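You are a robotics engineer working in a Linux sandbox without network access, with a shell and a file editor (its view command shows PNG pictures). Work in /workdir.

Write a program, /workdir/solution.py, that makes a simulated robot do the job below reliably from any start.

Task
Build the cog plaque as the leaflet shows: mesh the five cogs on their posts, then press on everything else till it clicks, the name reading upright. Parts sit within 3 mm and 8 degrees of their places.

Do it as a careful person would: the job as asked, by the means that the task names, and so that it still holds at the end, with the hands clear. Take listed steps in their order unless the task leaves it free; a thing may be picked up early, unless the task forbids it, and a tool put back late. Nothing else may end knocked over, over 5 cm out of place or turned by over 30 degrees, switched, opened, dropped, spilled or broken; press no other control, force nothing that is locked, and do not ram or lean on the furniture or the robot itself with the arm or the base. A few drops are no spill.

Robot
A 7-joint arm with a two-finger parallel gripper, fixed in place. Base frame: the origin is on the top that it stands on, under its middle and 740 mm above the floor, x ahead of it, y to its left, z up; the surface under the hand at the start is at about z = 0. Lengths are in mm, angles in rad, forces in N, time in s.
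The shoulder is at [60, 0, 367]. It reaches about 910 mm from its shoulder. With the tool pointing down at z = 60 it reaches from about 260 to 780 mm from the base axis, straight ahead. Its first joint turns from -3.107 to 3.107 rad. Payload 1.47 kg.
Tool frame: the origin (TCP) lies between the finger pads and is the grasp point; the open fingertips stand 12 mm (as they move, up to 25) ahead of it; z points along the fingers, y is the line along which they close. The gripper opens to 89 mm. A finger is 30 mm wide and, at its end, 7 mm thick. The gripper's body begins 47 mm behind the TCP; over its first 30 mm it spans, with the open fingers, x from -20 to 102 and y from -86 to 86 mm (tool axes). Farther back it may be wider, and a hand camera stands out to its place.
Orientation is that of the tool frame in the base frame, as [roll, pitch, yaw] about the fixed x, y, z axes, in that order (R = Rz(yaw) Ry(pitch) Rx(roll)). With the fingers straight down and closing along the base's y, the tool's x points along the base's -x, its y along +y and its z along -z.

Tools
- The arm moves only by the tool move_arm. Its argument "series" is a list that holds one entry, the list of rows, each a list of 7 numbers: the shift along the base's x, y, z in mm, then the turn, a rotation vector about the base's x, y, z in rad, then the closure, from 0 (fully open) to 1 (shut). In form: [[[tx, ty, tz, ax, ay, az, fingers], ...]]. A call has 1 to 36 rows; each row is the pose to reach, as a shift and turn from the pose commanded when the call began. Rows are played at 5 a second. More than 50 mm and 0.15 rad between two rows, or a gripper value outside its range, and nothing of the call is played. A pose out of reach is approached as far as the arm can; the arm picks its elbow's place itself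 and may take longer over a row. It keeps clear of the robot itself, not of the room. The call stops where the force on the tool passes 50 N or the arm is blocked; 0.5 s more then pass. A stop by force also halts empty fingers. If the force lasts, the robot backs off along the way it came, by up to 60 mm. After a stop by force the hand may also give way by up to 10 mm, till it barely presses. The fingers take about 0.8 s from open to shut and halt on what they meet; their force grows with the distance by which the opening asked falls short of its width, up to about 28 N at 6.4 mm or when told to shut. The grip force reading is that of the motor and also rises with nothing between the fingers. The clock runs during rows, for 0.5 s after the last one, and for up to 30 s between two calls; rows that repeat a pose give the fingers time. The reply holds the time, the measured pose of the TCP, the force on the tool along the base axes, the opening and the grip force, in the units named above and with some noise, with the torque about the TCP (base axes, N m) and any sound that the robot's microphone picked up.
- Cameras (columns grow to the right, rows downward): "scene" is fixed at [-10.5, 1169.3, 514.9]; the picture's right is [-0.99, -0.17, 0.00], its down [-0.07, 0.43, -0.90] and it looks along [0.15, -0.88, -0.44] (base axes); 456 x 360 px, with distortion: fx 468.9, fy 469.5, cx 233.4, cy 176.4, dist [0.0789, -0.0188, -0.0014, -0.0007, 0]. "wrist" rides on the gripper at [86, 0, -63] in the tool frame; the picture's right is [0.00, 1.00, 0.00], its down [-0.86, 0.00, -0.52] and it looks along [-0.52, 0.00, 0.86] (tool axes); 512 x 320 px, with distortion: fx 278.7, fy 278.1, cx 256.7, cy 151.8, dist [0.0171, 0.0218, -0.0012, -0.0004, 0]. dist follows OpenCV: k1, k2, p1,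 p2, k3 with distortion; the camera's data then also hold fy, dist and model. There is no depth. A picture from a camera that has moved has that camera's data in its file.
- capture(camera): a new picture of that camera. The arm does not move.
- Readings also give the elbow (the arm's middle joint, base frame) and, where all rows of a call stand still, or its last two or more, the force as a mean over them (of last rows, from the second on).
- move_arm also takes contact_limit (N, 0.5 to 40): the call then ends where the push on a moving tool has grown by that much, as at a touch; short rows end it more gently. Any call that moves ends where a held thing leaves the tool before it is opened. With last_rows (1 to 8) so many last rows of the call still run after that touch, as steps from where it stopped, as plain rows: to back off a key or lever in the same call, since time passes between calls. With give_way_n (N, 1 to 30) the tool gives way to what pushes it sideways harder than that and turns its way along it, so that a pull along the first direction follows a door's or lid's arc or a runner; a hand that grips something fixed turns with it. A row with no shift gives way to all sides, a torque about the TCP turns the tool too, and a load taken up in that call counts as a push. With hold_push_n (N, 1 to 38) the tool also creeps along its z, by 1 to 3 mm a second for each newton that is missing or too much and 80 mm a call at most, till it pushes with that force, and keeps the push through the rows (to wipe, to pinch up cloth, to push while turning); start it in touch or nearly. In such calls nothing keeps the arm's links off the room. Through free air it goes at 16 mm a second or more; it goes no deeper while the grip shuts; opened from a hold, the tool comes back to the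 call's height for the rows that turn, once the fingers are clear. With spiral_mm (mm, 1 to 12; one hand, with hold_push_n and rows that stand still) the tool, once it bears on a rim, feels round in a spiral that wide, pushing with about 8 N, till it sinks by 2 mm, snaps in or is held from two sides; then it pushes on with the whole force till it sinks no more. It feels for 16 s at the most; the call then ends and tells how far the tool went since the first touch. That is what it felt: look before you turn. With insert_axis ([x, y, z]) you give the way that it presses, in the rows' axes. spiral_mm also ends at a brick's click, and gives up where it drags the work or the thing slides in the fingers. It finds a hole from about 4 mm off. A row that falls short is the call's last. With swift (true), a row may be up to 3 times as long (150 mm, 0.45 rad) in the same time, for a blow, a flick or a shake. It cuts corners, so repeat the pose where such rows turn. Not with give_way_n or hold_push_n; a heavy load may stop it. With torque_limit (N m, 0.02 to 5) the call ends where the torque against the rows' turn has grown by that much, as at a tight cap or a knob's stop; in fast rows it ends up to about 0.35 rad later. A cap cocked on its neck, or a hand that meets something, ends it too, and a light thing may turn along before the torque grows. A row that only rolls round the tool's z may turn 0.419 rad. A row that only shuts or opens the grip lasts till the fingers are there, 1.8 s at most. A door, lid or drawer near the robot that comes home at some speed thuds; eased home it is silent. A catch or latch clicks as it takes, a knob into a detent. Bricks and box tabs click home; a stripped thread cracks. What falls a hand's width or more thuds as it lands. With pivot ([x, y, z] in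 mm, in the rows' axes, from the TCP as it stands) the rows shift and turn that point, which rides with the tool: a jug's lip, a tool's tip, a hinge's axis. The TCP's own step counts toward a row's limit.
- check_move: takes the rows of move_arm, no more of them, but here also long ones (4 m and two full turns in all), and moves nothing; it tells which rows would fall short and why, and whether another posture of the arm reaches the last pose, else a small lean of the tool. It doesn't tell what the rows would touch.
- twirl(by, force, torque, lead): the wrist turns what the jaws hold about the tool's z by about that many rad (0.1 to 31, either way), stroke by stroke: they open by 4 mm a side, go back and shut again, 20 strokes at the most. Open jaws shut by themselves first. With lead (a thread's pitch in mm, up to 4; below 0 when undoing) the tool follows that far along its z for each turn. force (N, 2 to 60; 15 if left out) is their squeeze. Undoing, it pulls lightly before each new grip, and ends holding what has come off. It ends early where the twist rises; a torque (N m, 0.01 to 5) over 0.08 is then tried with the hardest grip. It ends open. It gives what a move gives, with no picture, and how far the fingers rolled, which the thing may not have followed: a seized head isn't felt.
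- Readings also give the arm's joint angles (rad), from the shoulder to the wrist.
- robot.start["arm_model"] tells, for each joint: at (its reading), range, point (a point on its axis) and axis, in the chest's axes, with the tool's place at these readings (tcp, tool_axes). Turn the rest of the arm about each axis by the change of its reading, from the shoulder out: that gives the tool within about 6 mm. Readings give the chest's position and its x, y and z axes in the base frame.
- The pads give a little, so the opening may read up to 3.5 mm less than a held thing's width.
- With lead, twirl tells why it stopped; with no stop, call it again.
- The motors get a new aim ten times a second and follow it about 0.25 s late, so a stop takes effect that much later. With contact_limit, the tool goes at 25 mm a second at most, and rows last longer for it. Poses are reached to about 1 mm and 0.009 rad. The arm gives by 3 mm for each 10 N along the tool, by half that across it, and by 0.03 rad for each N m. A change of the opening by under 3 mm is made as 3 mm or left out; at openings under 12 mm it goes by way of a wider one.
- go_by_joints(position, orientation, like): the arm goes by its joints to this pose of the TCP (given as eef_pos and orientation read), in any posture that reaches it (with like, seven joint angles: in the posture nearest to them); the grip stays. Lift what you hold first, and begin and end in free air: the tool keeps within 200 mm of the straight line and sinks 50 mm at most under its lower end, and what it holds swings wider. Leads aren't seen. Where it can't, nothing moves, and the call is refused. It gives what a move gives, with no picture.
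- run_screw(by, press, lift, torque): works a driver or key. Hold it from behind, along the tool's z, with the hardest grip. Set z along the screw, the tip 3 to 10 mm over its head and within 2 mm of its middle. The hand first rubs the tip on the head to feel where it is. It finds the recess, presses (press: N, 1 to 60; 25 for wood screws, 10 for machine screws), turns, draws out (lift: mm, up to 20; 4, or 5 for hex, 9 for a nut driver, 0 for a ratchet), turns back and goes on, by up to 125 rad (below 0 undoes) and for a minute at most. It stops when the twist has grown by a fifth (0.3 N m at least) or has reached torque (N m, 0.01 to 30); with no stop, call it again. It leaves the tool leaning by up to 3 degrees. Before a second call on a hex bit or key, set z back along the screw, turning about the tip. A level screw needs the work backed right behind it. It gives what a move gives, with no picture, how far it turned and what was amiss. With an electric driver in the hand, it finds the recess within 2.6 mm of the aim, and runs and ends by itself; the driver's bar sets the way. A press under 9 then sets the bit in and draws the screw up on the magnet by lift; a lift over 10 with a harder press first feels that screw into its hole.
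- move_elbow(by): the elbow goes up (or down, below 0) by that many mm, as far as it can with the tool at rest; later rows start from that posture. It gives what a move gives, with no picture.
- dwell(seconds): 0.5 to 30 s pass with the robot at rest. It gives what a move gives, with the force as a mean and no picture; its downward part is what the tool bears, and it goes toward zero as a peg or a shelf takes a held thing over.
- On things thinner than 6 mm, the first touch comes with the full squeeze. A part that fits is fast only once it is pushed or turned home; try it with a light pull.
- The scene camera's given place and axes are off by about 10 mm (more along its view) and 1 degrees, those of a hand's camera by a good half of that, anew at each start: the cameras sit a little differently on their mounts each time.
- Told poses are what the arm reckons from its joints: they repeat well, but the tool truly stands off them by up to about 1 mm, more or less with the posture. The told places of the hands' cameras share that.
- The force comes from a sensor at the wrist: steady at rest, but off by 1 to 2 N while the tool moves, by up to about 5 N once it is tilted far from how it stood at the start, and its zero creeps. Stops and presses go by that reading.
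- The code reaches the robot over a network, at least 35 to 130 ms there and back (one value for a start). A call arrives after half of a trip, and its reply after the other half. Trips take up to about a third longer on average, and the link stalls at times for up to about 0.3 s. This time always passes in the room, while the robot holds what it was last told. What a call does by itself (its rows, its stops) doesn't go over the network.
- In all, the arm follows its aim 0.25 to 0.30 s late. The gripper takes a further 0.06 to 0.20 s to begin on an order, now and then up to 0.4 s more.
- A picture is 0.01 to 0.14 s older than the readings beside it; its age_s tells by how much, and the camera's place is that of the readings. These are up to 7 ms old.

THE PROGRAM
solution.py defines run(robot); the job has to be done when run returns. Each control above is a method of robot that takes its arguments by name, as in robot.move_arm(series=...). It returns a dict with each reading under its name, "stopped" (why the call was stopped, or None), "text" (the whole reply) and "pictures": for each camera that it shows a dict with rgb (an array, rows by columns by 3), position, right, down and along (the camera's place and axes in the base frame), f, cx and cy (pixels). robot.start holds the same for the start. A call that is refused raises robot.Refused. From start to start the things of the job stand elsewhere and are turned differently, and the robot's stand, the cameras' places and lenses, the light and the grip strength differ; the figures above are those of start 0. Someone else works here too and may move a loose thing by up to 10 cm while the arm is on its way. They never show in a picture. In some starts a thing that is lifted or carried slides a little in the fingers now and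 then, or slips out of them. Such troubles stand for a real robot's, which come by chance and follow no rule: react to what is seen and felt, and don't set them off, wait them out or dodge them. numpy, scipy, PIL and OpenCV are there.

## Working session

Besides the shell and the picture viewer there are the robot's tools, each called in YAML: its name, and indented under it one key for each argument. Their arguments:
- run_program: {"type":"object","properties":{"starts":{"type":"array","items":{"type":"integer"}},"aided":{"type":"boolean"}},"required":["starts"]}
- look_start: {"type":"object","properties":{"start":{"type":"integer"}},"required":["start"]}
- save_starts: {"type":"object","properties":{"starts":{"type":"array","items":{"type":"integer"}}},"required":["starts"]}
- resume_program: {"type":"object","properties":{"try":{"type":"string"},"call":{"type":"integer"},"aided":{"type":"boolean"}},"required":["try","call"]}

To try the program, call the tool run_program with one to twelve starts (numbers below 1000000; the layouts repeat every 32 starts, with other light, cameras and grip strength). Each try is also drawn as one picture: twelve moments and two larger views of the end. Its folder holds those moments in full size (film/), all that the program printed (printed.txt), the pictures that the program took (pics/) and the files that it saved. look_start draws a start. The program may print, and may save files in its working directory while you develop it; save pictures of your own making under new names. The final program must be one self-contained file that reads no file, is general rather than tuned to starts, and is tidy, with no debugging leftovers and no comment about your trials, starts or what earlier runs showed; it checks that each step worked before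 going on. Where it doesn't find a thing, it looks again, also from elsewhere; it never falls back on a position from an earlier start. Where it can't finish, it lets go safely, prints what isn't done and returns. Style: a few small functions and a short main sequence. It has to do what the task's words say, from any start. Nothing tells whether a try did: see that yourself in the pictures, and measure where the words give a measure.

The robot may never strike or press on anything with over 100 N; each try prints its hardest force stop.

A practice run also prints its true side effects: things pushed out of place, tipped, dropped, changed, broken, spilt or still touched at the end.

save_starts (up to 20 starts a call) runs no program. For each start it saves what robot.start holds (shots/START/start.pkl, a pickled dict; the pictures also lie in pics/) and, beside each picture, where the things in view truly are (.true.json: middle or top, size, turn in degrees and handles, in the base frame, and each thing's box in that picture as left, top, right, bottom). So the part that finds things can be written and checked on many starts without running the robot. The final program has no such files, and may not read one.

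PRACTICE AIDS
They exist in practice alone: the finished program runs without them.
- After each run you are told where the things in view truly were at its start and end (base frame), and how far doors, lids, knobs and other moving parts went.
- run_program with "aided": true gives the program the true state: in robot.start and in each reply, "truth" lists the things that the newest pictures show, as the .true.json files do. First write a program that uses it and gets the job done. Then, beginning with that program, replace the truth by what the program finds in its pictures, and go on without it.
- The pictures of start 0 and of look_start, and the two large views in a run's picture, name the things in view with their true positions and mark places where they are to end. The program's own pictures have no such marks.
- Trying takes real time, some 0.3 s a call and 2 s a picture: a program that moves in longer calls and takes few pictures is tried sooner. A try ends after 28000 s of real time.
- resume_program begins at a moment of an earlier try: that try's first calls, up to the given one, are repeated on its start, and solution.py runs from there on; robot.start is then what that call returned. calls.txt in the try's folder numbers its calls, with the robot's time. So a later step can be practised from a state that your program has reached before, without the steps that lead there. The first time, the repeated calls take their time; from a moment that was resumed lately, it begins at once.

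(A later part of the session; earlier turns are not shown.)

View /workdir/pics/fin.png

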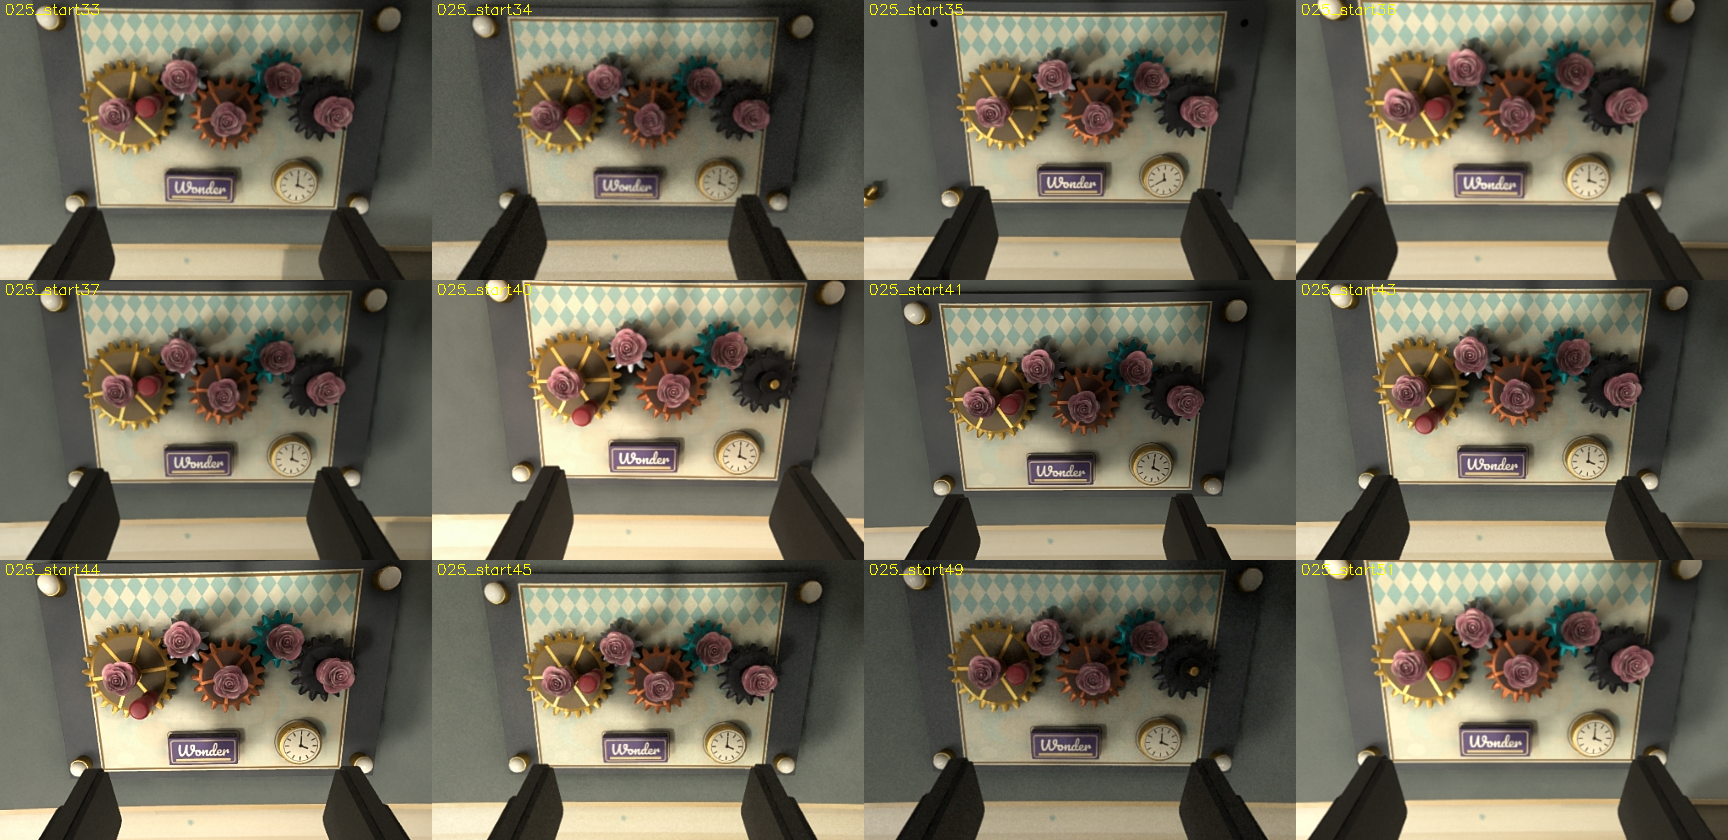

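```bash
cd /workdir; ls; ls src dev; wc -l src/*.py; cat dev/mk.sh; cat dev/sec.sh
```

```text
dev
pics
runs
shots
solution.py
src
start0
t1.py
t2.py
t3.py
dev:
a1.py
a2.py
a3.py
a4.py
a5.py
a6.py
a7.py
a8.py
b1.py
b2.py
b3.py
b4.py
b5.py
b6.py
b7.py
b8.py
b9.py
cal.pk
cal0.pkl
cal_all.py
cam0.py
devtail.py
e1.py
e2.py
e3.py
e4.py
e5.py
e6.py
e7.py
e8.py
e9.py
ex.pk
ex_all.py
explib.py
f1.py
fin.py
fits.pk
g1.py
g2.py
load.py
mk.sh
mkparts.py
mont.py
none.py
parts.pk
plan_all.py
plq.npy
pr.sh
sec.sh
st0.txt
sub.py
sv.out
sv.pk
sv_all.py
t1.py
t10.py
t2.py
t3.py
t4.py
t5.py
t6.py
t7.py
t8.py
t9.py
truth.py

src:
10_base.py
20_camera.py
30_plaque.py
40_room.py
45_parts.py
47_fit.py
50_arm.py
60_cell.py
70_find.py
72_locate.py
75_plan.py
80_act.py
85_main.py
   73 src/10_base.py
   65 src/20_camera.py
  148 src/30_plaque.py
   94 src/40_room.py
  136 src/45_parts.py
  173 src/47_fit.py
  158 src/50_arm.py
  154 src/60_cell.py
   81 src/70_find.py
  143 src/72_locate.py
  150 src/75_plan.py
  215 src/80_act.py
   78 src/85_main.py
 1668 total
#!/bin/sh
cd /workdir; cat src/[0-8]*.py dev/devtail.py dev/$1 > solution.py
#!/bin/sh
# sec.sh run pattern [nth] : the log sections whose header matches
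awk -v p="$2" '/^==/{on=($0~p)} on' /workdir/runs/$1/log.txt | sed 's/np.float64//g;s/array//g;s/  */ /g;s/; the commanded pose is now the measured one//' | grep -v '^bedded\|^bore' | cut -c1-${3:-210}
```

```bash
cd /workdir; cat src/10_base.py src/20_camera.py src/30_plaque.py
```

```text
"""Build the cog plaque: five meshed cogs, crank knob, rose caps, pearl pins, dial and name plate.

Lengths are in mm. A pose is a 4x4 matrix. The plaque's frame has its origin in the middle of its
face, x to the reader's right and y towards the leaflet. A part's frame has its origin in the middle
of its foot and z along its axis.
"""
from dataclasses import dataclass, replace
from functools import cache
from itertools import product

import cv2
import numpy as np
from scipy import ndimage
from scipy.linalg import block_diag
from scipy.optimize import least_squares
from scipy.spatial.transform import Rotation

X, Y, Z = np.eye(3)
rad = np.radians


class Trouble(Exception):
    """A step did not work out."""


# ---------------------------------------------------------------- poses

def pose(at=(0, 0, 0), turn=(0, 0, 0)):
    """The pose with this origin and this rotation vector."""
    T = np.eye(4)
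    T[:3, :3] = cv2.Rodrigues(np.array(turn, float))[0]
    T[:3, 3] = at
    return T


def inv(T):
    return np.linalg.inv(T)


def apply(T, points):
    return np.asarray(points, float) @ T[:3, :3].T + T[:3, 3]


def turn_of(T):
    return Rotation.from_matrix(T[..., :3, :3]).as_rotvec()


def yaw_of(T):
    return np.arctan2(T[1, 0], T[0, 0])


def shifted(T, by):
    """The pose moved along the base's axes."""
    return pose(by) @ T


def heading(angle):
    angle = np.asarray(angle, float)
    return np.stack([np.cos(angle), np.sin(angle), 0 * angle], -1)


def unit(v):
    return v / np.maximum(np.linalg.norm(v, axis=-1, keepdims=True), 1e-9)


def wrap(angle, period=2 * np.pi):
    return (angle + period / 2) % period - period / 2


def hand_pose(at, yaw, tilt=0.0):
    """Fingers down, the camera's side facing yaw; a tilt above 0 raises the camera's side."""
    return pose(at, Z * yaw) @ np.diag([1.0, -1, -1, 1]) @ pose(turn=Y * tilt)


# ---------------------------------------------------------------- pictures

class Shot:
    """One picture and the camera that took it. mount is the correction of the camera's told pose."""

    def __init__(self, picture, mount=np.eye(4)):
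        self.rgb = np.asarray(picture["rgb"]).astype(np.float32)
        axes = np.array([picture["right"], picture["down"], picture["along"]], float).T
        self.told = pose(picture["position"], Rotation.from_matrix(axes).as_rotvec())
        self.focal = np.array([picture["f"], picture.get("fy", picture["f"])])
        self.middle = np.array([picture["cx"], picture["cy"]])
        self.dist = np.array(picture.get("dist", np.zeros(5)), float)
        self.size = np.array(self.rgb.shape[1::-1])
        self.hidden, self.layers = np.zeros(self.rgb.shape[:2], np.uint8), {}
        self.remount(mount)

    def remount(self, mount):
        self.pose = self.told @ mount
        self.eye = self.pose[:3, 3]

    def project(self, points):
        c = (np.asarray(points, float) - self.eye) @ self.pose[:3, :3]
        depth = np.maximum(c[..., 2], 1.0)
        x, y = np.clip(c[..., 0] / depth, -2, 2), np.clip(c[..., 1] / depth, -2, 2)
        k1, k2, p1, p2, k3 = self.dist
        r = x * x + y * y
        bounded = np.minimum(r, 1.5)
        gain = 1 + bounded * (k1 + bounded * (k2 + bounded * k3))
        return np.stack([x * gain + 2 * p1 * x * y + p2 * (r + 2 * x * x),
                         y * gain + 2 * p2 * x * y + p1 * (r + 2 * y * y)], -1) * self.focal + self.middle

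    def sees(self, pixels, border=2):
        inside = ((pixels >= border) & (pixels <= self.size - 1 - border)).all(-1)
        at = np.clip(np.round(pixels), 0, self.size - 1).astype(int)
        return inside & (self.hidden[at[..., 1], at[..., 0]] == 0)

    def flatten(self, plane, half, step):
        """The picture as a map of a pose's xy plane (rows along y), and where that map is valid."""
        xs, ys = (np.arange(-round(h / step), round(h / step) + 1) * step for h in half)
        pixels = self.project(apply(plane, np.stack(np.broadcast_arrays(xs, ys[:, None], 0.0), -1)))
        return sample(self.rgb, pixels), self.sees(pixels)

    def grain(self, point):
        """The size of a pixel at this point."""
        return np.linalg.norm(point - self.eye) / self.focal[0]


def sample(image, pixels):
    return cv2.remap(image, pixels.astype(np.float32), None, cv2.INTER_LINEAR, borderMode=cv2.BORDER_REPLICATE)


def blur(image, sigma):
    return cv2.GaussianBlur(image, (0, 0), sigma)


def peak(score):
    """The highest value of a map and its column and row, to a fraction of a cell."""
    _, best, _, (u, v) = cv2.minMaxLoc(score)
    at = np.array([u, v], float)
    if 0 < u < score.shape[1] - 1 and 0 < v < score.shape[0] - 1:
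        for k, (low, high) in enumerate([score[v, [u - 1, u + 1]], score[[v - 1, v + 1], u]]):
            at[k] += 0.5 * (high - low) / max(2 * best - low - high, 1e-9)
    return best, at


# ---------------------------------------------------------------- the plaque

PLAQUE_HALF = (130, 85)
PLAQUE_TOP = 20.0
PAPER = np.array([1.03, 1, 0.84])
HOLES = [(-116, -70), (-116, 70), (116, 70), (116, -70)]
DIAL_AT, NAME_AT = (64.2, -52), (-14, -56)
MARKS = ([(x, y, 9) for x, y in HOLES] + [(x, y, 11) for x in (-97, 97) for y in (-72, 72)]
         + [(x, 66, 14) for x in (-66, -30, 6, 42, 72)] + [(*DIAL_AT, 22)]
         + [(x, y, 8) for x in (-41, 13) for y in (-45, -69)])


def draw_plaque(step=0.125, half=(160, 115)):
    """The red channel of the bare plaque on its mat, seen from above."""
    x = np.arange(-half[0], half[0] + step / 2, step, dtype=np.float32)[None, :]
    y = np.arange(-half[1], half[1] + step / 2, step, dtype=np.float32)[:, None]
    face = np.where((abs(x) < PLAQUE_HALF[0]) & (abs(y) < PLAQUE_HALF[1]), 72, 100).astype(np.float32)
    face[(abs(x) < 102.5) & (abs(y) < 78.5)] = 220
    frame = np.maximum(abs(x) - 100.05, abs(y) - 76.05)
    face[(abs(wrap(x, 12)) / 5.6 + abs(wrap(y - 55, 16)) / 8 < 1) & (y > 47) & (frame < 0)] = 150
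    face[abs(frame) < 0.75] = 120
    u, v = abs(x - NAME_AT[0]) - 27, abs(y - NAME_AT[1]) - 11
    face[abs(np.hypot(np.maximum(u, 0), np.maximum(v, 0)) - 2.9) < 0.3] = 130
    face[abs(np.hypot(x - DIAL_AT[0], y - DIAL_AT[1]) - 18.8) < 0.3] = 130
    face[np.hypot(abs(x) - HOLES[2][0], abs(y) - HOLES[2][1]) < 2.75] = 15
    return blur(face, 1.5)[::4, ::4]


FACE, FACE_STEP = draw_plaque(), 0.5


def detail(red, sigma):
    """An image without its slow changes of light."""
    level = np.log(red + 25)
    return blur(level, sigma / 4) - blur(level, sigma)


def find_plaque(shot, around, half, step, yaws=rad(np.arange(0, 360, 3))):
    """The pose at which the plaque fits a picture best, and how well, from -1 to 1."""
    plane = pose(around)
    rgb, valid = shot.flatten(plane, (half, half), step)
    level = np.log(rgb[..., 0] + 25)
    seen = np.where(valid, level, np.median(level)) + np.random.default_rng(0).normal(0, 0.05, level.shape)
    model = blur(np.log(FACE + 25), 0.6 * step / FACE_STEP)
    n = round(170 / step)
    cells = np.stack(np.broadcast_arrays(np.arange(-n, n + 1), np.arange(-n, n + 1)[:, None], 0), -1)
    best = (-1, None)
    for yaw in yaws:
        local = apply(pose(turn=-Z * yaw), cells * step)[..., :2]
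        pattern = sample(model, local / FACE_STEP + np.array(FACE.shape[::-1]) // 2)
        inside = (abs(local) < np.add(PLAQUE_HALF, 12)).all(-1)
        pattern = (pattern - pattern[inside].mean()) * inside
        window = inside.astype(np.float32)
        match, total, power = (cv2.matchTemplate(image.astype(np.float32), kernel, cv2.TM_CCORR)
                               for image, kernel in ((seen, pattern), (seen - 5, window), ((seen - 5) ** 2, window)))
        spread = np.sqrt(np.maximum(power - total ** 2 / window.sum(), 1) * (pattern ** 2).sum())
        score, at = peak((match / spread).astype(np.float32))
        if score > best[0]:
            best = (score, plane @ pose([*((at + n - round(half / step)) * step), 0], Z * yaw))
    return best[1], best[0]


def find_marks(shot, plaque, reach):
    """The printed marks and holes that a picture shows: their places on the plaque and their pixels."""
    middle = np.array(FACE.shape[::-1]) // 2
    rgb, valid = shot.flatten(plaque, middle * FACE_STEP, FACE_STEP)
    seen = detail(rgb[..., 0], 5)
    places, pixels = [], []
    for x, y, half in MARKS:
        u, v = middle + np.round(np.array([x, y]) / FACE_STEP).astype(int)
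        n, m = round(half / FACE_STEP), round((half + reach) / FACE_STEP)
        if not valid[v - n - 4:v + n + 5, u - n - 4:u + n + 5].all():
            continue
        place = np.array([*((np.array([u, v]) - middle) * FACE_STEP), 0])
        soft = 0.7 * shot.grain(apply(plaque, place)) / FACE_STEP
        pattern = detail(blur(FACE[v - n - 16:v + n + 17, u - n - 16:u + n + 17], soft), 5)[16:-16, 16:-16]
        score, at = peak(cv2.matchTemplate(seen[v - m:v + m + 1, u - m:u + m + 1], pattern, cv2.TM_CCOEFF_NORMED))
        if score > 0.68 and abs(at - (m - n)).max() < m - n:
            places.append(place)
            pixels.append(shot.project(apply(plaque, place + [*((at - (m - n)) * FACE_STEP), 0])))
    return np.reshape(places, (-1, 3)), np.reshape(pixels, (-1, 2))


def tempered(errors, scale):
    """Errors as a fit should weigh them: those far beyond the scale count less."""
    return np.sign(errors) * scale * np.sqrt(np.log1p((errors / scale) ** 2))


def fit_plaque(shot, plaque, reaches=(4, 2)):
    """The plaque's pose as this picture shows it, or None if too few of its marks agree."""
    for reach in reaches:
        places, pixels = find_marks(shot, plaque, reach)
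        if len(places) < 3:
            return None

        def moved(v):
            return plaque @ pose(v[:3], Z * v[3] / 100)

        fit = least_squares(lambda v: np.r_[(shot.project(apply(moved(v), places)) - pixels).ravel(), v[2:] * 0.15],
                            np.zeros(4), loss="cauchy", f_scale=0.5)
        plaque = moved(fit.x)
    agreeing = np.linalg.norm(fit.fun[:-2].reshape(-1, 2), axis=1) < 1.2
    return plaque if agreeing.sum() >= max(3, 0.6 * len(agreeing)) else None


def refind_plaque(shot, plaque):
    """The plaque's pose, where it may be a few centimetres and degrees off the given one; None if it is not seen."""
    yaws = yaw_of(plaque) + rad(np.arange(-4, 5, 2))
    tries = [find_plaque(shot, plaque[:3, 3] + Z * up, 210, 1.5, yaws) for up in (-14, -7, 0, 7, 14)]
    return fit_plaque(shot, max(tries, key=lambda found: found[1])[0], (5, 4, 2))


def adjust(shots, marks, plaque):
    """The camera's mount and the plaque's pose that agree best with the marks found in some pictures."""
    def unpack(v):
        return pose(v[:3], v[3:6] / 100), plaque @ pose(v[6:9], Z * v[9] / 100)

    def misfit(v, scale):
        mount, where = unpack(v)
        for shot in shots:
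            shot.remount(mount)
        errors = [(shot.project(apply(where, places)) - pixels).ravel() for shot, (places, pixels) in zip(shots, marks)]
        return np.r_[tempered(np.concatenate(errors), scale), v[:3] * 0.06, v[3:6] * 0.4, (where[2, 3] - PLAQUE_TOP) * 1.5]

    best = np.zeros(10)
    for scale in (20, 3, 0.7):
        best = least_squares(misfit, best, args=[scale]).x
    return unpack(best)


def calibrate(shots, plaque):
    """The hand camera's mount and the plaque's pose, from pictures of the plaque taken from several sides."""
    mount, used, marks = np.eye(4), [], []
    for shot in shots:
        shot.remount(mount)
        seen = refind_plaque(shot, plaque)
        if seen is not None:
            used, marks = used + [shot], marks + [find_marks(shot, seen, 3)]
            mount, plaque = adjust(used, marks, plaque)
    for reach in (4, 2):
        for shot in shots:
            shot.remount(mount)
        marks = [find_marks(shot, plaque, reach) for shot in shots]
        if sum(len(places) >= 6 for places, _ in marks) < len(shots) - 2:
            raise Trouble("the plaque's print is not seen well enough")
        mount, plaque = adjust(shots, marks, plaque)
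    return mount, plaque
```

```bash
cd /workdir; cat src/40_room.py src/45_parts.py src/47_fit.py
```

```text
# ---------------------------------------------------------------- obstacles

class Block:
    """A box from z = low to high in a pose; with a radius its upright edges are rounded, up to a cylinder."""

    def __init__(self, T, half, low, high, radius=0.0, margin=0.0):
        self.pose = T @ pose(Z * (low + high) / 2)
        self.half, self.radius, self.margin = np.array([*half, (high - low) / 2]), radius, margin

    def distance(self, points):
        q = abs((points - self.pose[:3, 3]) @ self.pose[:3, :3]) - self.half
        flat = np.hypot(np.maximum(q[..., 0], 0), np.maximum(q[..., 1], 0)) + np.minimum(q[..., :2].max(-1), 0) - self.radius
        return np.hypot(np.maximum(flat, 0), np.maximum(q[..., 2], 0)) + np.minimum(np.maximum(flat, q[..., 2]), 0)

    def skin(self):
        """Points that span the block."""
        steps = [np.linspace(-h, h, int(h / 15) + 2) for h in self.half]
        corners = np.stack(np.meshgrid(*steps), -1).reshape(-1, 1, 3)
        points = (corners + self.radius * heading(np.arange(16) * np.pi / 8)).reshape(-1, 3)
        return apply(self.pose, np.unique(points.round(3), axis=0))


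def rod(T, radius, low, high, margin=0.0):
    return Block(T, (0, 0), low, high, radius, margin)


def rooms(balls, blocks):
    """The room, up to 30 mm, that each block leaves to each set of balls (x, y, z, radius)."""
    room = np.full((len(blocks),) + balls.shape[:-2], 30.0)
    middle = balls[..., :3].mean(tuple(range(balls.ndim - 2)))
    spread = (np.linalg.norm(balls[..., :3] - middle, axis=-1) + balls[..., 3]).reshape(-1, len(middle)).max(0)
    for k, block in enumerate(blocks):
        near = balls[..., block.distance(middle) < spread + block.margin + 30, :]
        room[k] = (block.distance(near[..., :3]) - near[..., 3] - block.margin).min(-1, initial=30)
    return room


def clearance(balls, blocks):
    return rooms(balls, blocks).min(0, initial=30)


def carried(poses, balls):
    """A set of balls at each of several poses."""
    poses = np.asarray(poses)
    centres = balls[:, :3] @ poses[..., :3, :3].swapaxes(-1, -2) + poses[..., None, :3, 3]
    return np.concatenate([centres, np.broadcast_to(balls[:, 3:], centres.shape[:-1] + (1,))], -1)


def hide(shot, hulls, grow=1):
    """Mark as hidden the pixels that some sets of points span, and so many pixels around them."""
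    for points in hulls:
        points = points[(points - shot.eye) @ shot.pose[:3, 2] > 15]
        if len(points) > 2:
            outline = cv2.convexHull(np.round(shot.project(points)).astype(np.int32))
            cv2.fillConvexPoly(shot.hidden, outline, 1)
            cv2.polylines(shot.hidden, [outline], True, 1, 2 * grow + 1)


COLUMN = rod(pose([60, 0, 0]), 52, 100, 420, 5)
STAND = [rod(pose(), 123, 0, 72, 5), Block(pose([0, 44, 0]), (139, 175), 72, 104, margin=5), COLUMN,
         rod(pose([-90, 180, 0]), 32, 100, 1200, 10)]
MAT_HALF, MAT_TOP = (380, 130), 6.0
RAIL_AT, RAIL_TOP = 345, 18.0
SHEET_HALF, SHEET_LEAN = (210, 149), rad(63)


SHEET_PICTURES = [(0.55, [(-178, 0), (-73, -17), (-89, -78), (-197, -59)]),
                  (0.15, [(-45, 19), (61, 1), (46, -60), (-61, -40)]),
                  (0.05, [(74, 15), (197, 15), (197, -67), (74, -67)])]


def sheet_pose(mat, x, y, yaw=0.0):
    """The middle of the leaflet's sheet, when the middle of its foot stands at this place by the mat."""
    return mat @ pose([x, y, 0], Z * yaw) @ pose(turn=X * SHEET_LEAN) @ pose([0, SHEET_HALF[1], 0])


def find_sheet(shot, mat, step=2.5):
    """The leaflet's pose, from the three dark pictures in its lower row, and how well they fit."""
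    pattern = np.ones((45, 169), np.float32)
    for shade, corners in SHEET_PICTURES:
        cv2.fillConvexPoly(pattern, np.round(np.add(corners, (210, 85)) / step).astype(np.int32), shade)
    pattern = blur(pattern, 1.2)
    best = (-1, None)
    for foot in range(135, 211, 5):
        for yaw in rad(np.arange(-12, 13, 2)):
            middle = sheet_pose(mat, 0, foot, yaw)
            rgb, valid = shot.flatten(middle @ pose([0, -87, 0]), (330, 55), step)
            level = np.log(rgb.mean(2) + 25)
            seen = np.where(valid, level, np.median(level)).astype(np.float32)
            score, at = peak(cv2.matchTemplate(seen, pattern, cv2.TM_CCOEFF_NORMED))
            if score > best[0]:
                best = (score, middle @ pose(X * (at[0] * step - 120)))
    return best[1], best[0]

# ---------------------------------------------------------------- the parts

class Shape:
    """A solid, given by rings from foot to top: (radius or radii round the axis, z, whether the next band is coloured)."""

    def __init__(self, rings, count=48):
        rows = []
        for (r0, z0, paint), (r1, z1, _) in zip(rings, rings[1:]):
            steps = max(1, int((z1 - z0) / 1.5))
            rows += [(r0 + (r1 - r0) * k / steps + np.zeros(count), z0 + (z1 - z0) * k / steps, paint) for k in range(steps)]
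        self.radii = np.array([row[0] for row in rows] + [np.zeros(count)]) + 0.01
        self.levels = np.array([row[1] for row in rows] + [rings[-1][1]]) + np.arange(len(self.radii)) * 1e-4
        self.middle = Z * self.levels[-1] / 2
        grid = self.radii[..., None] * heading(np.arange(count) * 2 * np.pi / count) + self.levels[:, None, None] * Z
        self.points = grid.reshape(-1, 3)
        self.size = np.linalg.norm(self.points - self.middle, axis=1).max()
        foot = grid[np.argmax(self.radii[:, 0] * (self.levels < 0.1)), ::count // 48]
        self.skin = np.vstack([self.points[::1 + count // 100], *(foot * share for share in np.linspace(0, 1, int(self.size)))])
        after = np.roll(grid, -1, 1)
        self.normals = unit(np.cross(after[1:] - grid[:-1], grid[1:] - after[:-1])).reshape(-1, 3)
        self.centres = ((grid[:-1] + grid[1:] + after[:-1] + after[1:]) / 4).reshape(-1, 3)
        self.paint = np.repeat([row[2] for row in rows], count)
        faces = np.arange(len(self.paint)).reshape(-1, count)
        self.starts = np.vstack([*grid[1:-1], *grid[:-1]])
        self.ends = np.vstack([*after[1:-1], *grid[1:]])
        self.faces = np.array([np.r_[faces[:-1].ravel(), np.roll(faces, 1, 1).ravel()], np.r_[faces[1:].ravel(), faces.ravel()]])
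        a, b = self.faces
        self.sharp = (self.paint[a] != self.paint[b]) | ((self.normals[a] * self.normals[b]).sum(1) < 0.5) & (b - a == count)

    def contains(self, points):
        count = self.radii.shape[1]
        row = np.interp(points[..., 2], self.levels, np.arange(len(self.levels)))
        column = np.arctan2(points[..., 1], points[..., 0]) * count / (2 * np.pi) % count
        radius = ndimage.map_coordinates(np.c_[self.radii, self.radii[:, 0]], [row, column], order=1)
        return np.hypot(points[..., 0], points[..., 1]) < radius - 0.02

    def edges(self, eye, spacing):
        """Evenly spread points on the edges seen from the eye; the way across each; the drop of colour that way;
        and whether the background lies there."""
        front = ((eye - self.centres) * self.normals).sum(1) > 0
        first, second = front[self.faces]
        chosen = np.flatnonzero((first != second) | self.sharp & first & second)
        lengths = np.cumsum(np.linalg.norm(np.cross(self.ends[chosen] - self.starts[chosen], unit(eye)), axis=1))
        share = np.interp(np.arange(spacing / 2, lengths[-1], spacing), np.r_[0, lengths], np.arange(len(chosen) + 1))
        chosen = chosen[share.astype(int)]
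        along = self.ends[chosen] - self.starts[chosen]
        points = self.starts[chosen] + along * (share % 1)[:, None]
        a, b = self.faces[:, chosen]
        outline = front[a] != front[b]
        sight, out = unit(eye - points), unit(self.normals[a] + self.normals[b])
        across = unit(np.cross(along, sight))
        across *= np.sign((across * np.where(outline[:, None], out, self.centres[b] - self.centres[a])).sum(1))[:, None]
        depths = np.linspace(-1, 1, 32) * abs(np.linspace(-1, 1, 32)) * 1.6 * self.size
        hits = self.contains((points + 0.5 * np.where(outline[:, None], across, out))[:, None] + sight[:, None] * depths[:, None])
        free = outline & ~hits.any(1)
        step = np.where(outline, self.paint[np.where(front[a], a, b)] * free, self.paint[a] - self.paint[b])
        seen = ~hits[:, depths > 0.7].any(1)
        return points[seen], across[seen], step[seen], free[seen]


@dataclass(eq=False)
class Kind:
    """A kind of part."""
    name: str
    shape: Shape
    colour: tuple
    least: float            # the agreement with a picture from which it counts as seen
    slices: list            # its bulk, as (radius or half sides, from z, to z)
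    band: tuple             # where the pads hold it: (width, from z, to z)
    free: float             # how much of its foot the fingers must leave free
    rests: tuple = (0,)     # the tilts at which it can lie, in degrees
    count: int = 1
    teeth: int = 0
    post: tuple = None

    def blocks(self, T, margin=0.0):
        peg = [rod(T @ pose(X * CRANK), 2.5, 5, CRANK_TOP, margin)] if self is BRASS else []
        return peg + [Block(T, size, low, high, margin=margin) if np.ndim(size) else rod(T, size, low, high, margin)
                      for size, low, high in self.slices]

    def balls(self):
        points = np.vstack([block.skin() for block in self.blocks(np.eye(4))])
        return np.c_[points, np.zeros(len(points))]


@dataclass(eq=False)
class Part:
    kind: Kind
    pose: np.ndarray
    setbacks: int = 0
    misses: tuple = ()      # the tool poses at which the fingers did not get round it

    @property
    def middle(self):
        return apply(self.pose, self.kind.shape.middle)

    def covers(self, point, margin):
        return min(block.distance(point) for block in self.kind.blocks(self.pose)) < margin


def cog(name, teeth, tip, post, colour, least=0.33):
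    count = 24 * teeth
    off = abs(wrap(np.arange(count) * 2 * np.pi / count, 2 * np.pi / teeth))
    rim = np.interp(off, [0.5 / tip, 1.7 / (tip - 3), 2.2 / (tip - 6.3)], [tip, tip - 3, tip - 6.3])
    shape = Shape([(0, 0, 0), (3.1, 0, 1), (rim, 0, 1), (rim, 5, 1), (7.9, 5, 1), (7.9, 17, 1), (3.1, 17, 0), (0, 17, 0)], count)
    return Kind(name + " cog", shape, colour, least, [(tip, 0, 6), (8, 6, 17)], (16, 7, 17), 7.5, teeth=teeth, post=post)


def oblong(x, y, count=160):
    return 1 / abs(heading(np.arange(count) * 2 * np.pi / count)[:, :2] / (x, y)).max(1)


# Colours: hue and its tolerance in degrees, and the least and the greatest depth of colour.
GOLD, COPPER, TEAL, GREY = (-71, 16, 0.55, 9), (-39, 15, 0.33, 9), (181, 30, 0.35, 9), None
PINK, RED, PURPLE = (3, 22, 0.24, 0.75), (1, 16, 0.6, 9), (55, 30, 0.16, 9)
BRASS = cog("brass", 22, 35.5, (-67.5, 8.5), GOLD)
COGS = [BRASS, cog("steel", 10, 17.5, (-24.6, 33), GREY), cog("copper", 17, 28, (6.8, 5), COPPER),
        cog("teal", 12, 20.5, (42.3, 31.8), TEAL), cog("iron", 15, 25, (77.6, 9.3), GREY, 0.25)]
KNOB = Kind("crank knob", Shape([(0, 0, 0), (3, 0, 1), (6, 0, 1), (6, 8, 1), (4.6, 12.5, 1), (4.6, 20, 1), (6.6, 26, 1),
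                                 (6.6, 33.5, 1), (5, 36, 1), (0, 36, 1)]),
            RED, 0.45, [(6.5, 0, 36)], (13, 26, 34), 16, rests=(90, 0))
CAP = Kind("rose cap", Shape([(0, 0, 0), (3.5, 0, 1), (9.3, 0, 1), (9.3, 9, 1), (8, 9.3, 1), (8, 11.5, 1), (10.8, 13.5, 1),
                              (9.3, 16, 1), (5.5, 18.3, 1), (0, 19, 1)]),
           PINK, 0.42, [(9.5, 0, 12), (11.5, 12, 19)], (22, 10, 18), 4, rests=(0, 84, 180), count=5)
PIN = Kind("pearl pin", Shape([(0, 0, 1), (2.3, 0, 1), (2.3, 8, 1), (7.5, 8, 1), (7.5, 17.5, 1), (7.2, 17.5, 0), (6.5, 20.3, 0),
                               (4.8, 22.4, 0), (2.5, 23.6, 0), (0, 24, 0)]),
           GOLD, 0.33, [(2.3, 0, 8), (7.5, 8, 24)], (15, 8, 17.5), 7, rests=(91, 121, 0), count=4)
DIAL = Kind("dial", Shape([(0, 0, 0), (2.5, 0, 1), (17, 0, 1), (17, 10, 1), (15, 10, 0), (0, 10, 0)]),
            GOLD, 0.36, [(17, 0, 10)], (34, 2, 10), 2.5)
NAME = Kind("name plate", Shape([(0, 0, 1), (oblong(28, 12), 0, 1), (oblong(28, 12), 10, 1), (oblong(26.3, 10.4), 10, 0),
                                 (oblong(24.9, 9), 10, 1), (0, 10, 1)], 160),
            PURPLE, 0.3, [((28, 12), 0, 10)], (24, 2, 10), 2.5)
KINDS = [KNOB, CAP, NAME] + [COGS[k] for k in (3, 2, 0)] + [DIAL, PIN, COGS[4], COGS[1]]
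COG_SEAT, POST_TOP, CRANK, CRANK_TOP, PIN_SHANK = 5.0, 29.0, 24.0, 13.0, 8.0
PEGS = [DIAL_AT, (-32, -56), (4, -56)]

# ---------------------------------------------------------------- seeing parts

def ramp(value, width):
    return np.clip(0.5 + value / width, 0, 1)


def likeness(rgb, colour):
    """How much each pixel has a colour, from 0 to 1."""
    level = np.log(blur(rgb, 0.7) + 8)
    red, blue = level[..., 0] - level[..., 1], level[..., 2] - level[..., 1]
    depth = np.hypot(red, blue)
    if colour is GREY:
        return blur(ramp(red + 1.3 * blue + 0.08, 0.36) * ramp(0.27 - depth, 0.1) * ramp(rgb.mean(2) - 15, 16), 0.8)
    hue, tolerance, least, most = colour
    off = np.degrees(abs(wrap(np.arctan2(blue, red) - rad(hue))))
    return ramp(tolerance - off, 12) * ramp(depth - least, 0.5 * least) * ramp(most - depth, 0.3)


def layers(shot, kind):
    """A picture's brightness in three colours, and its likeness to a kind's colour."""
    if kind.colour not in shot.layers:
        both = np.dstack([np.sqrt(blur(shot.rgb, 0.7) + 6), likeness(shot.rgb, kind.colour)])
        shot.layers[kind.colour] = both.astype(np.float32)
    return shot.layers[kind.colour]


class Outline:
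    """The edges that a part at a pose has in a picture."""

    def __init__(self, kind, shot, T):
        points, across, step, free = kind.shape.edges(apply(inv(T), shot.eye), kind.shape.size / 18)
        points, across = apply(T, points), across @ T[:3, :3].T
        pixels = shot.project(points)
        shift = shot.project(points + across) - pixels
        seen = shot.sees(pixels)
        self.share, self.image = seen.mean(), layers(shot, kind)
        self.points, self.pixels, self.step, self.free = points[seen], pixels[seen], step[seen, None], free[seen]
        self.ways, self.across = unit(shift[seen]), across[seen] * np.linalg.norm(shift[seen], axis=1)[:, None]

    def beside(self, offsets):
        return sample(self.image, self.pixels[:, None] + self.ways[:, None] * offsets[:, None])

    def evidence(self, offsets):
        """How like each edge the picture is, so many pixels across it."""
        drop = self.beside(offsets - 0.9) - self.beside(offsets + 0.9)
        strength = np.linalg.norm(drop[..., :3], axis=2)
        return strength / (strength + 1.5) + 0.8 * self.step * drop[..., 3]


def agreement(kind, shots, T):
    """How well some pictures show a part at a pose: edges in their places and not beside them, its colour not around it."""
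    scores = np.zeros(len(shots))
    for k, shot in enumerate(shots):
        edges = Outline(kind, shot, T)
        if edges.share > 0.1:
            like = edges.evidence(np.array([0, -3.0, 3.0]))
            spill = edges.beside(np.array([2.0, 3.5]) / shot.grain(T[:3, 3]))[..., 3].mean(1) * edges.free * (kind.colour is not GREY)
            scores[k] = (like[:, 0] - 0.5 * like[:, 1:].mean(1) - 0.6 * spill).mean() * min(1, edges.share / 0.6)
    return scores.mean()


def refine(kind, shots, guess, spread, reach=4.0, axes=np.eye(6), start=None):
    """The pose near a guess at which a part's edges meet those in some pictures.

    spread tells how far off the guess may be, along and about the given axes; reach how far to look for edges.
    """
    centre = pose(kind.shape.middle)
    prior = axes @ np.diag(1 / np.square(spread)) @ axes.T
    home, T = guess @ centre, (guess if start is None else start) @ centre
    for width in np.r_[np.geomspace(reach, 0.7, 7), 0.5, 0.5]:
        normal, pull = prior.copy(), prior @ np.r_[home[:3, 3] - T[:3, 3], turn_of(home @ inv(T))]
        for shot in shots:
            edges = Outline(kind, shot, T @ inv(centre))
            if edges.share > 0.1:
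                window = max(width / shot.grain(T[:3, 3]), 1.0)
                offsets = np.linspace(-2.2, 2.2, 2 * int(3 * window) + 5) * window
                belief = np.exp(7 * edges.evidence(offsets) - 0.5 * (offsets / window) ** 2)
                belief /= belief.sum(1, keepdims=True)
                mean = belief @ offsets
                weight = 0.15 / (belief @ offsets ** 2 - 0.75 * mean ** 2 + 0.2)
                J = np.c_[edges.across, np.cross(edges.points - T[:3, 3], edges.across)]
                normal += J.T @ (J * weight[:, None])
                pull += J.T @ (weight * mean * 1.3)
        move = np.linalg.solve(normal, pull)
        T = pose(T[:3, 3] + move[:3], move[3:]) @ pose(-T[:3, 3]) @ T
    return T @ inv(centre)


def ground(points, blocks):
    """The height of what lies under some points."""
    heights = np.full(len(points), -100.0)
    for block in blocks:
        level = np.c_[points[:, :2], np.full(len(points), block.pose[2, 3])]
        heights = np.maximum(heights, np.where(block.distance(level) < 0, block.pose[2, 3] + block.half[2], -100))
    return heights


def laid(kind, T, floor):
    """A pose, lowered onto the floor under its middle. A pin can only stand upright in a hole."""
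    level = ground(apply(T, [kind.shape.middle]), floor)[0] - PIN_SHANK * (kind is PIN and T[2, 2] > 0.9)
    return shifted(T, Z * (level - apply(T, kind.shape.points)[:, 2].min()))


def resting(kind, at, yaw, tilt, floor):
    """A part's pose when it lies this way on the floor, with its middle over a place."""
    return laid(kind, pose([at[0], at[1], 0], Z * yaw) @ pose(turn=Y * tilt) @ pose(-kind.shape.middle), floor)


def leanings(kind, T, floor):
    """Other poses, near a level one, in which a part may lie on or across an edge of the floor."""
    middle = apply(T, kind.shape.middle)
    points = apply(T, kind.shape.skin) - middle
    levels = ground(middle + 1.3 * points, floor)
    if np.ptp(levels) < 1:
        return []
    downhill = unit((levels.mean() - levels) @ points * [1, 1, 0])
    turns = np.array([pose(turn=np.cross(Z, downhill) * angle) for angle in rad(np.arange(0, 38, 2))])
    turned, found = points @ turns[:, :3, :3].swapaxes(1, 2), [T]
    for at in (middle - 2.5 * downhill, middle + 2.5 * downhill):
        heights = (ground((at + turned).reshape(-1, 3), floor).reshape(len(turns), -1) - turned[..., 2]).max(1)
        for k in np.flatnonzero(heights[:-1] == ndimage.minimum_filter1d(heights, 7)[:-1])[:2]:
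            option = pose([at[0], at[1], heights[k]]) @ turns[k] @ pose(-middle) @ T
            if all(abs(option[2, 3] - other[2, 3]) > 2 or np.linalg.norm(option[:3, 2] - other[:3, 2]) > 0.1 for other in found):
                found.append(option)
    return found[1:]


def slid(T, kind, shot, spot):
    """A part's pose, moved sideways onto the line from the camera to a spot."""
    middle, ray = apply(T, kind.shape.middle), spot - shot.eye
    return shifted(T, shot.eye + ray * (middle[2] - shot.eye[2]) / ray[2] - middle)


def recognise(kind, shots, spot, floor):
    """The best score and pose for a part that the first of some pictures shows at a spot."""
    guesses = []
    for tilt in rad(kind.rests):
        period = np.pi if kind is NAME else 2 * np.pi / max(kind.teeth, 1)
        turns = 4 if kind.teeth else 8 if kind is NAME else 12 if 0.1 < tilt < 3 else 1
        long_way = 11 * X if kind is NAME else 11 * Z if kind is KNOB and tilt else None
        for yaw in np.arange(turns) * period / turns:
            T = slid(resting(kind, spot, yaw, tilt, floor), kind, shots[0], spot)
            guesses += [T] + ([] if long_way is None else [T @ pose(long_way), T @ pose(-long_way)])
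            guesses += [] if tilt or kind is PIN else [slid(other, kind, shots[0], spot) for other in leanings(kind, T, floor)]
    fits = [refine(kind, shots, guess, [8, 8, 2.5, 0.12, 0.12, 0.4]) for guess in guesses]
    return max(((agreement(kind, shots, T), T) for T in fits), key=lambda both: both[0])


def sightings(shot, plane, half, kinds, step=1.5):
    """Spots on a plane at which a picture may show a part, as (kind, spot)."""
    rgb, valid = shot.flatten(plane, half, step)
    grey = np.sqrt(blur(rgb.mean(2), 0.6) + 6)
    slope = cv2.Sobel(grey, cv2.CV_32F, 1, 0) + 1j * cv2.Sobel(grey, cv2.CV_32F, 0, 1)
    grain = slope ** 2 / (abs(slope) ** 2 + 6) * valid
    cells = np.arange(-28, 29) * step
    around = cells + 1j * cells[:, None]
    found = []
    for kind in kinds:
        radius = kind.shape.radii.max()
        tint = (likeness(rgb, kind.colour) * valid).astype(np.float32)
        faint = {GREY: 0.06, PURPLE: 0.04}.get(kind.colour, 0.1)
        maps = [] if kind is DIAL else [(blur(tint, 0.5 * radius / step) - blur(tint, 1.5 * radius / step), faint)]
        if kind.teeth or kind is DIAL:
            ring = np.exp(-0.5 * ((abs(around) - radius + (3 if kind.teeth else 1)) / 1.8) ** 2)
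            ring = ring / ring.sum() * np.exp(2j * np.angle(around)) * (-1 if kind.teeth else 1)
            maps.append((sum(cv2.filter2D(part(grain).astype(np.float32), -1, part(ring)) for part in (np.real, np.imag)), 0.13))
        for score, least in maps:
            rows, columns = np.nonzero((score == ndimage.maximum_filter(score, int(2 * radius / step))) & (score > least) & valid)
            for k in np.argsort(-score[rows, columns])[:kind.count + 3]:
                cell = np.array([columns[k], rows[k]]) - np.array(score.shape[::-1]) // 2
                found.append((kind, apply(plane, [*(cell * step), 0])))
    return found
```

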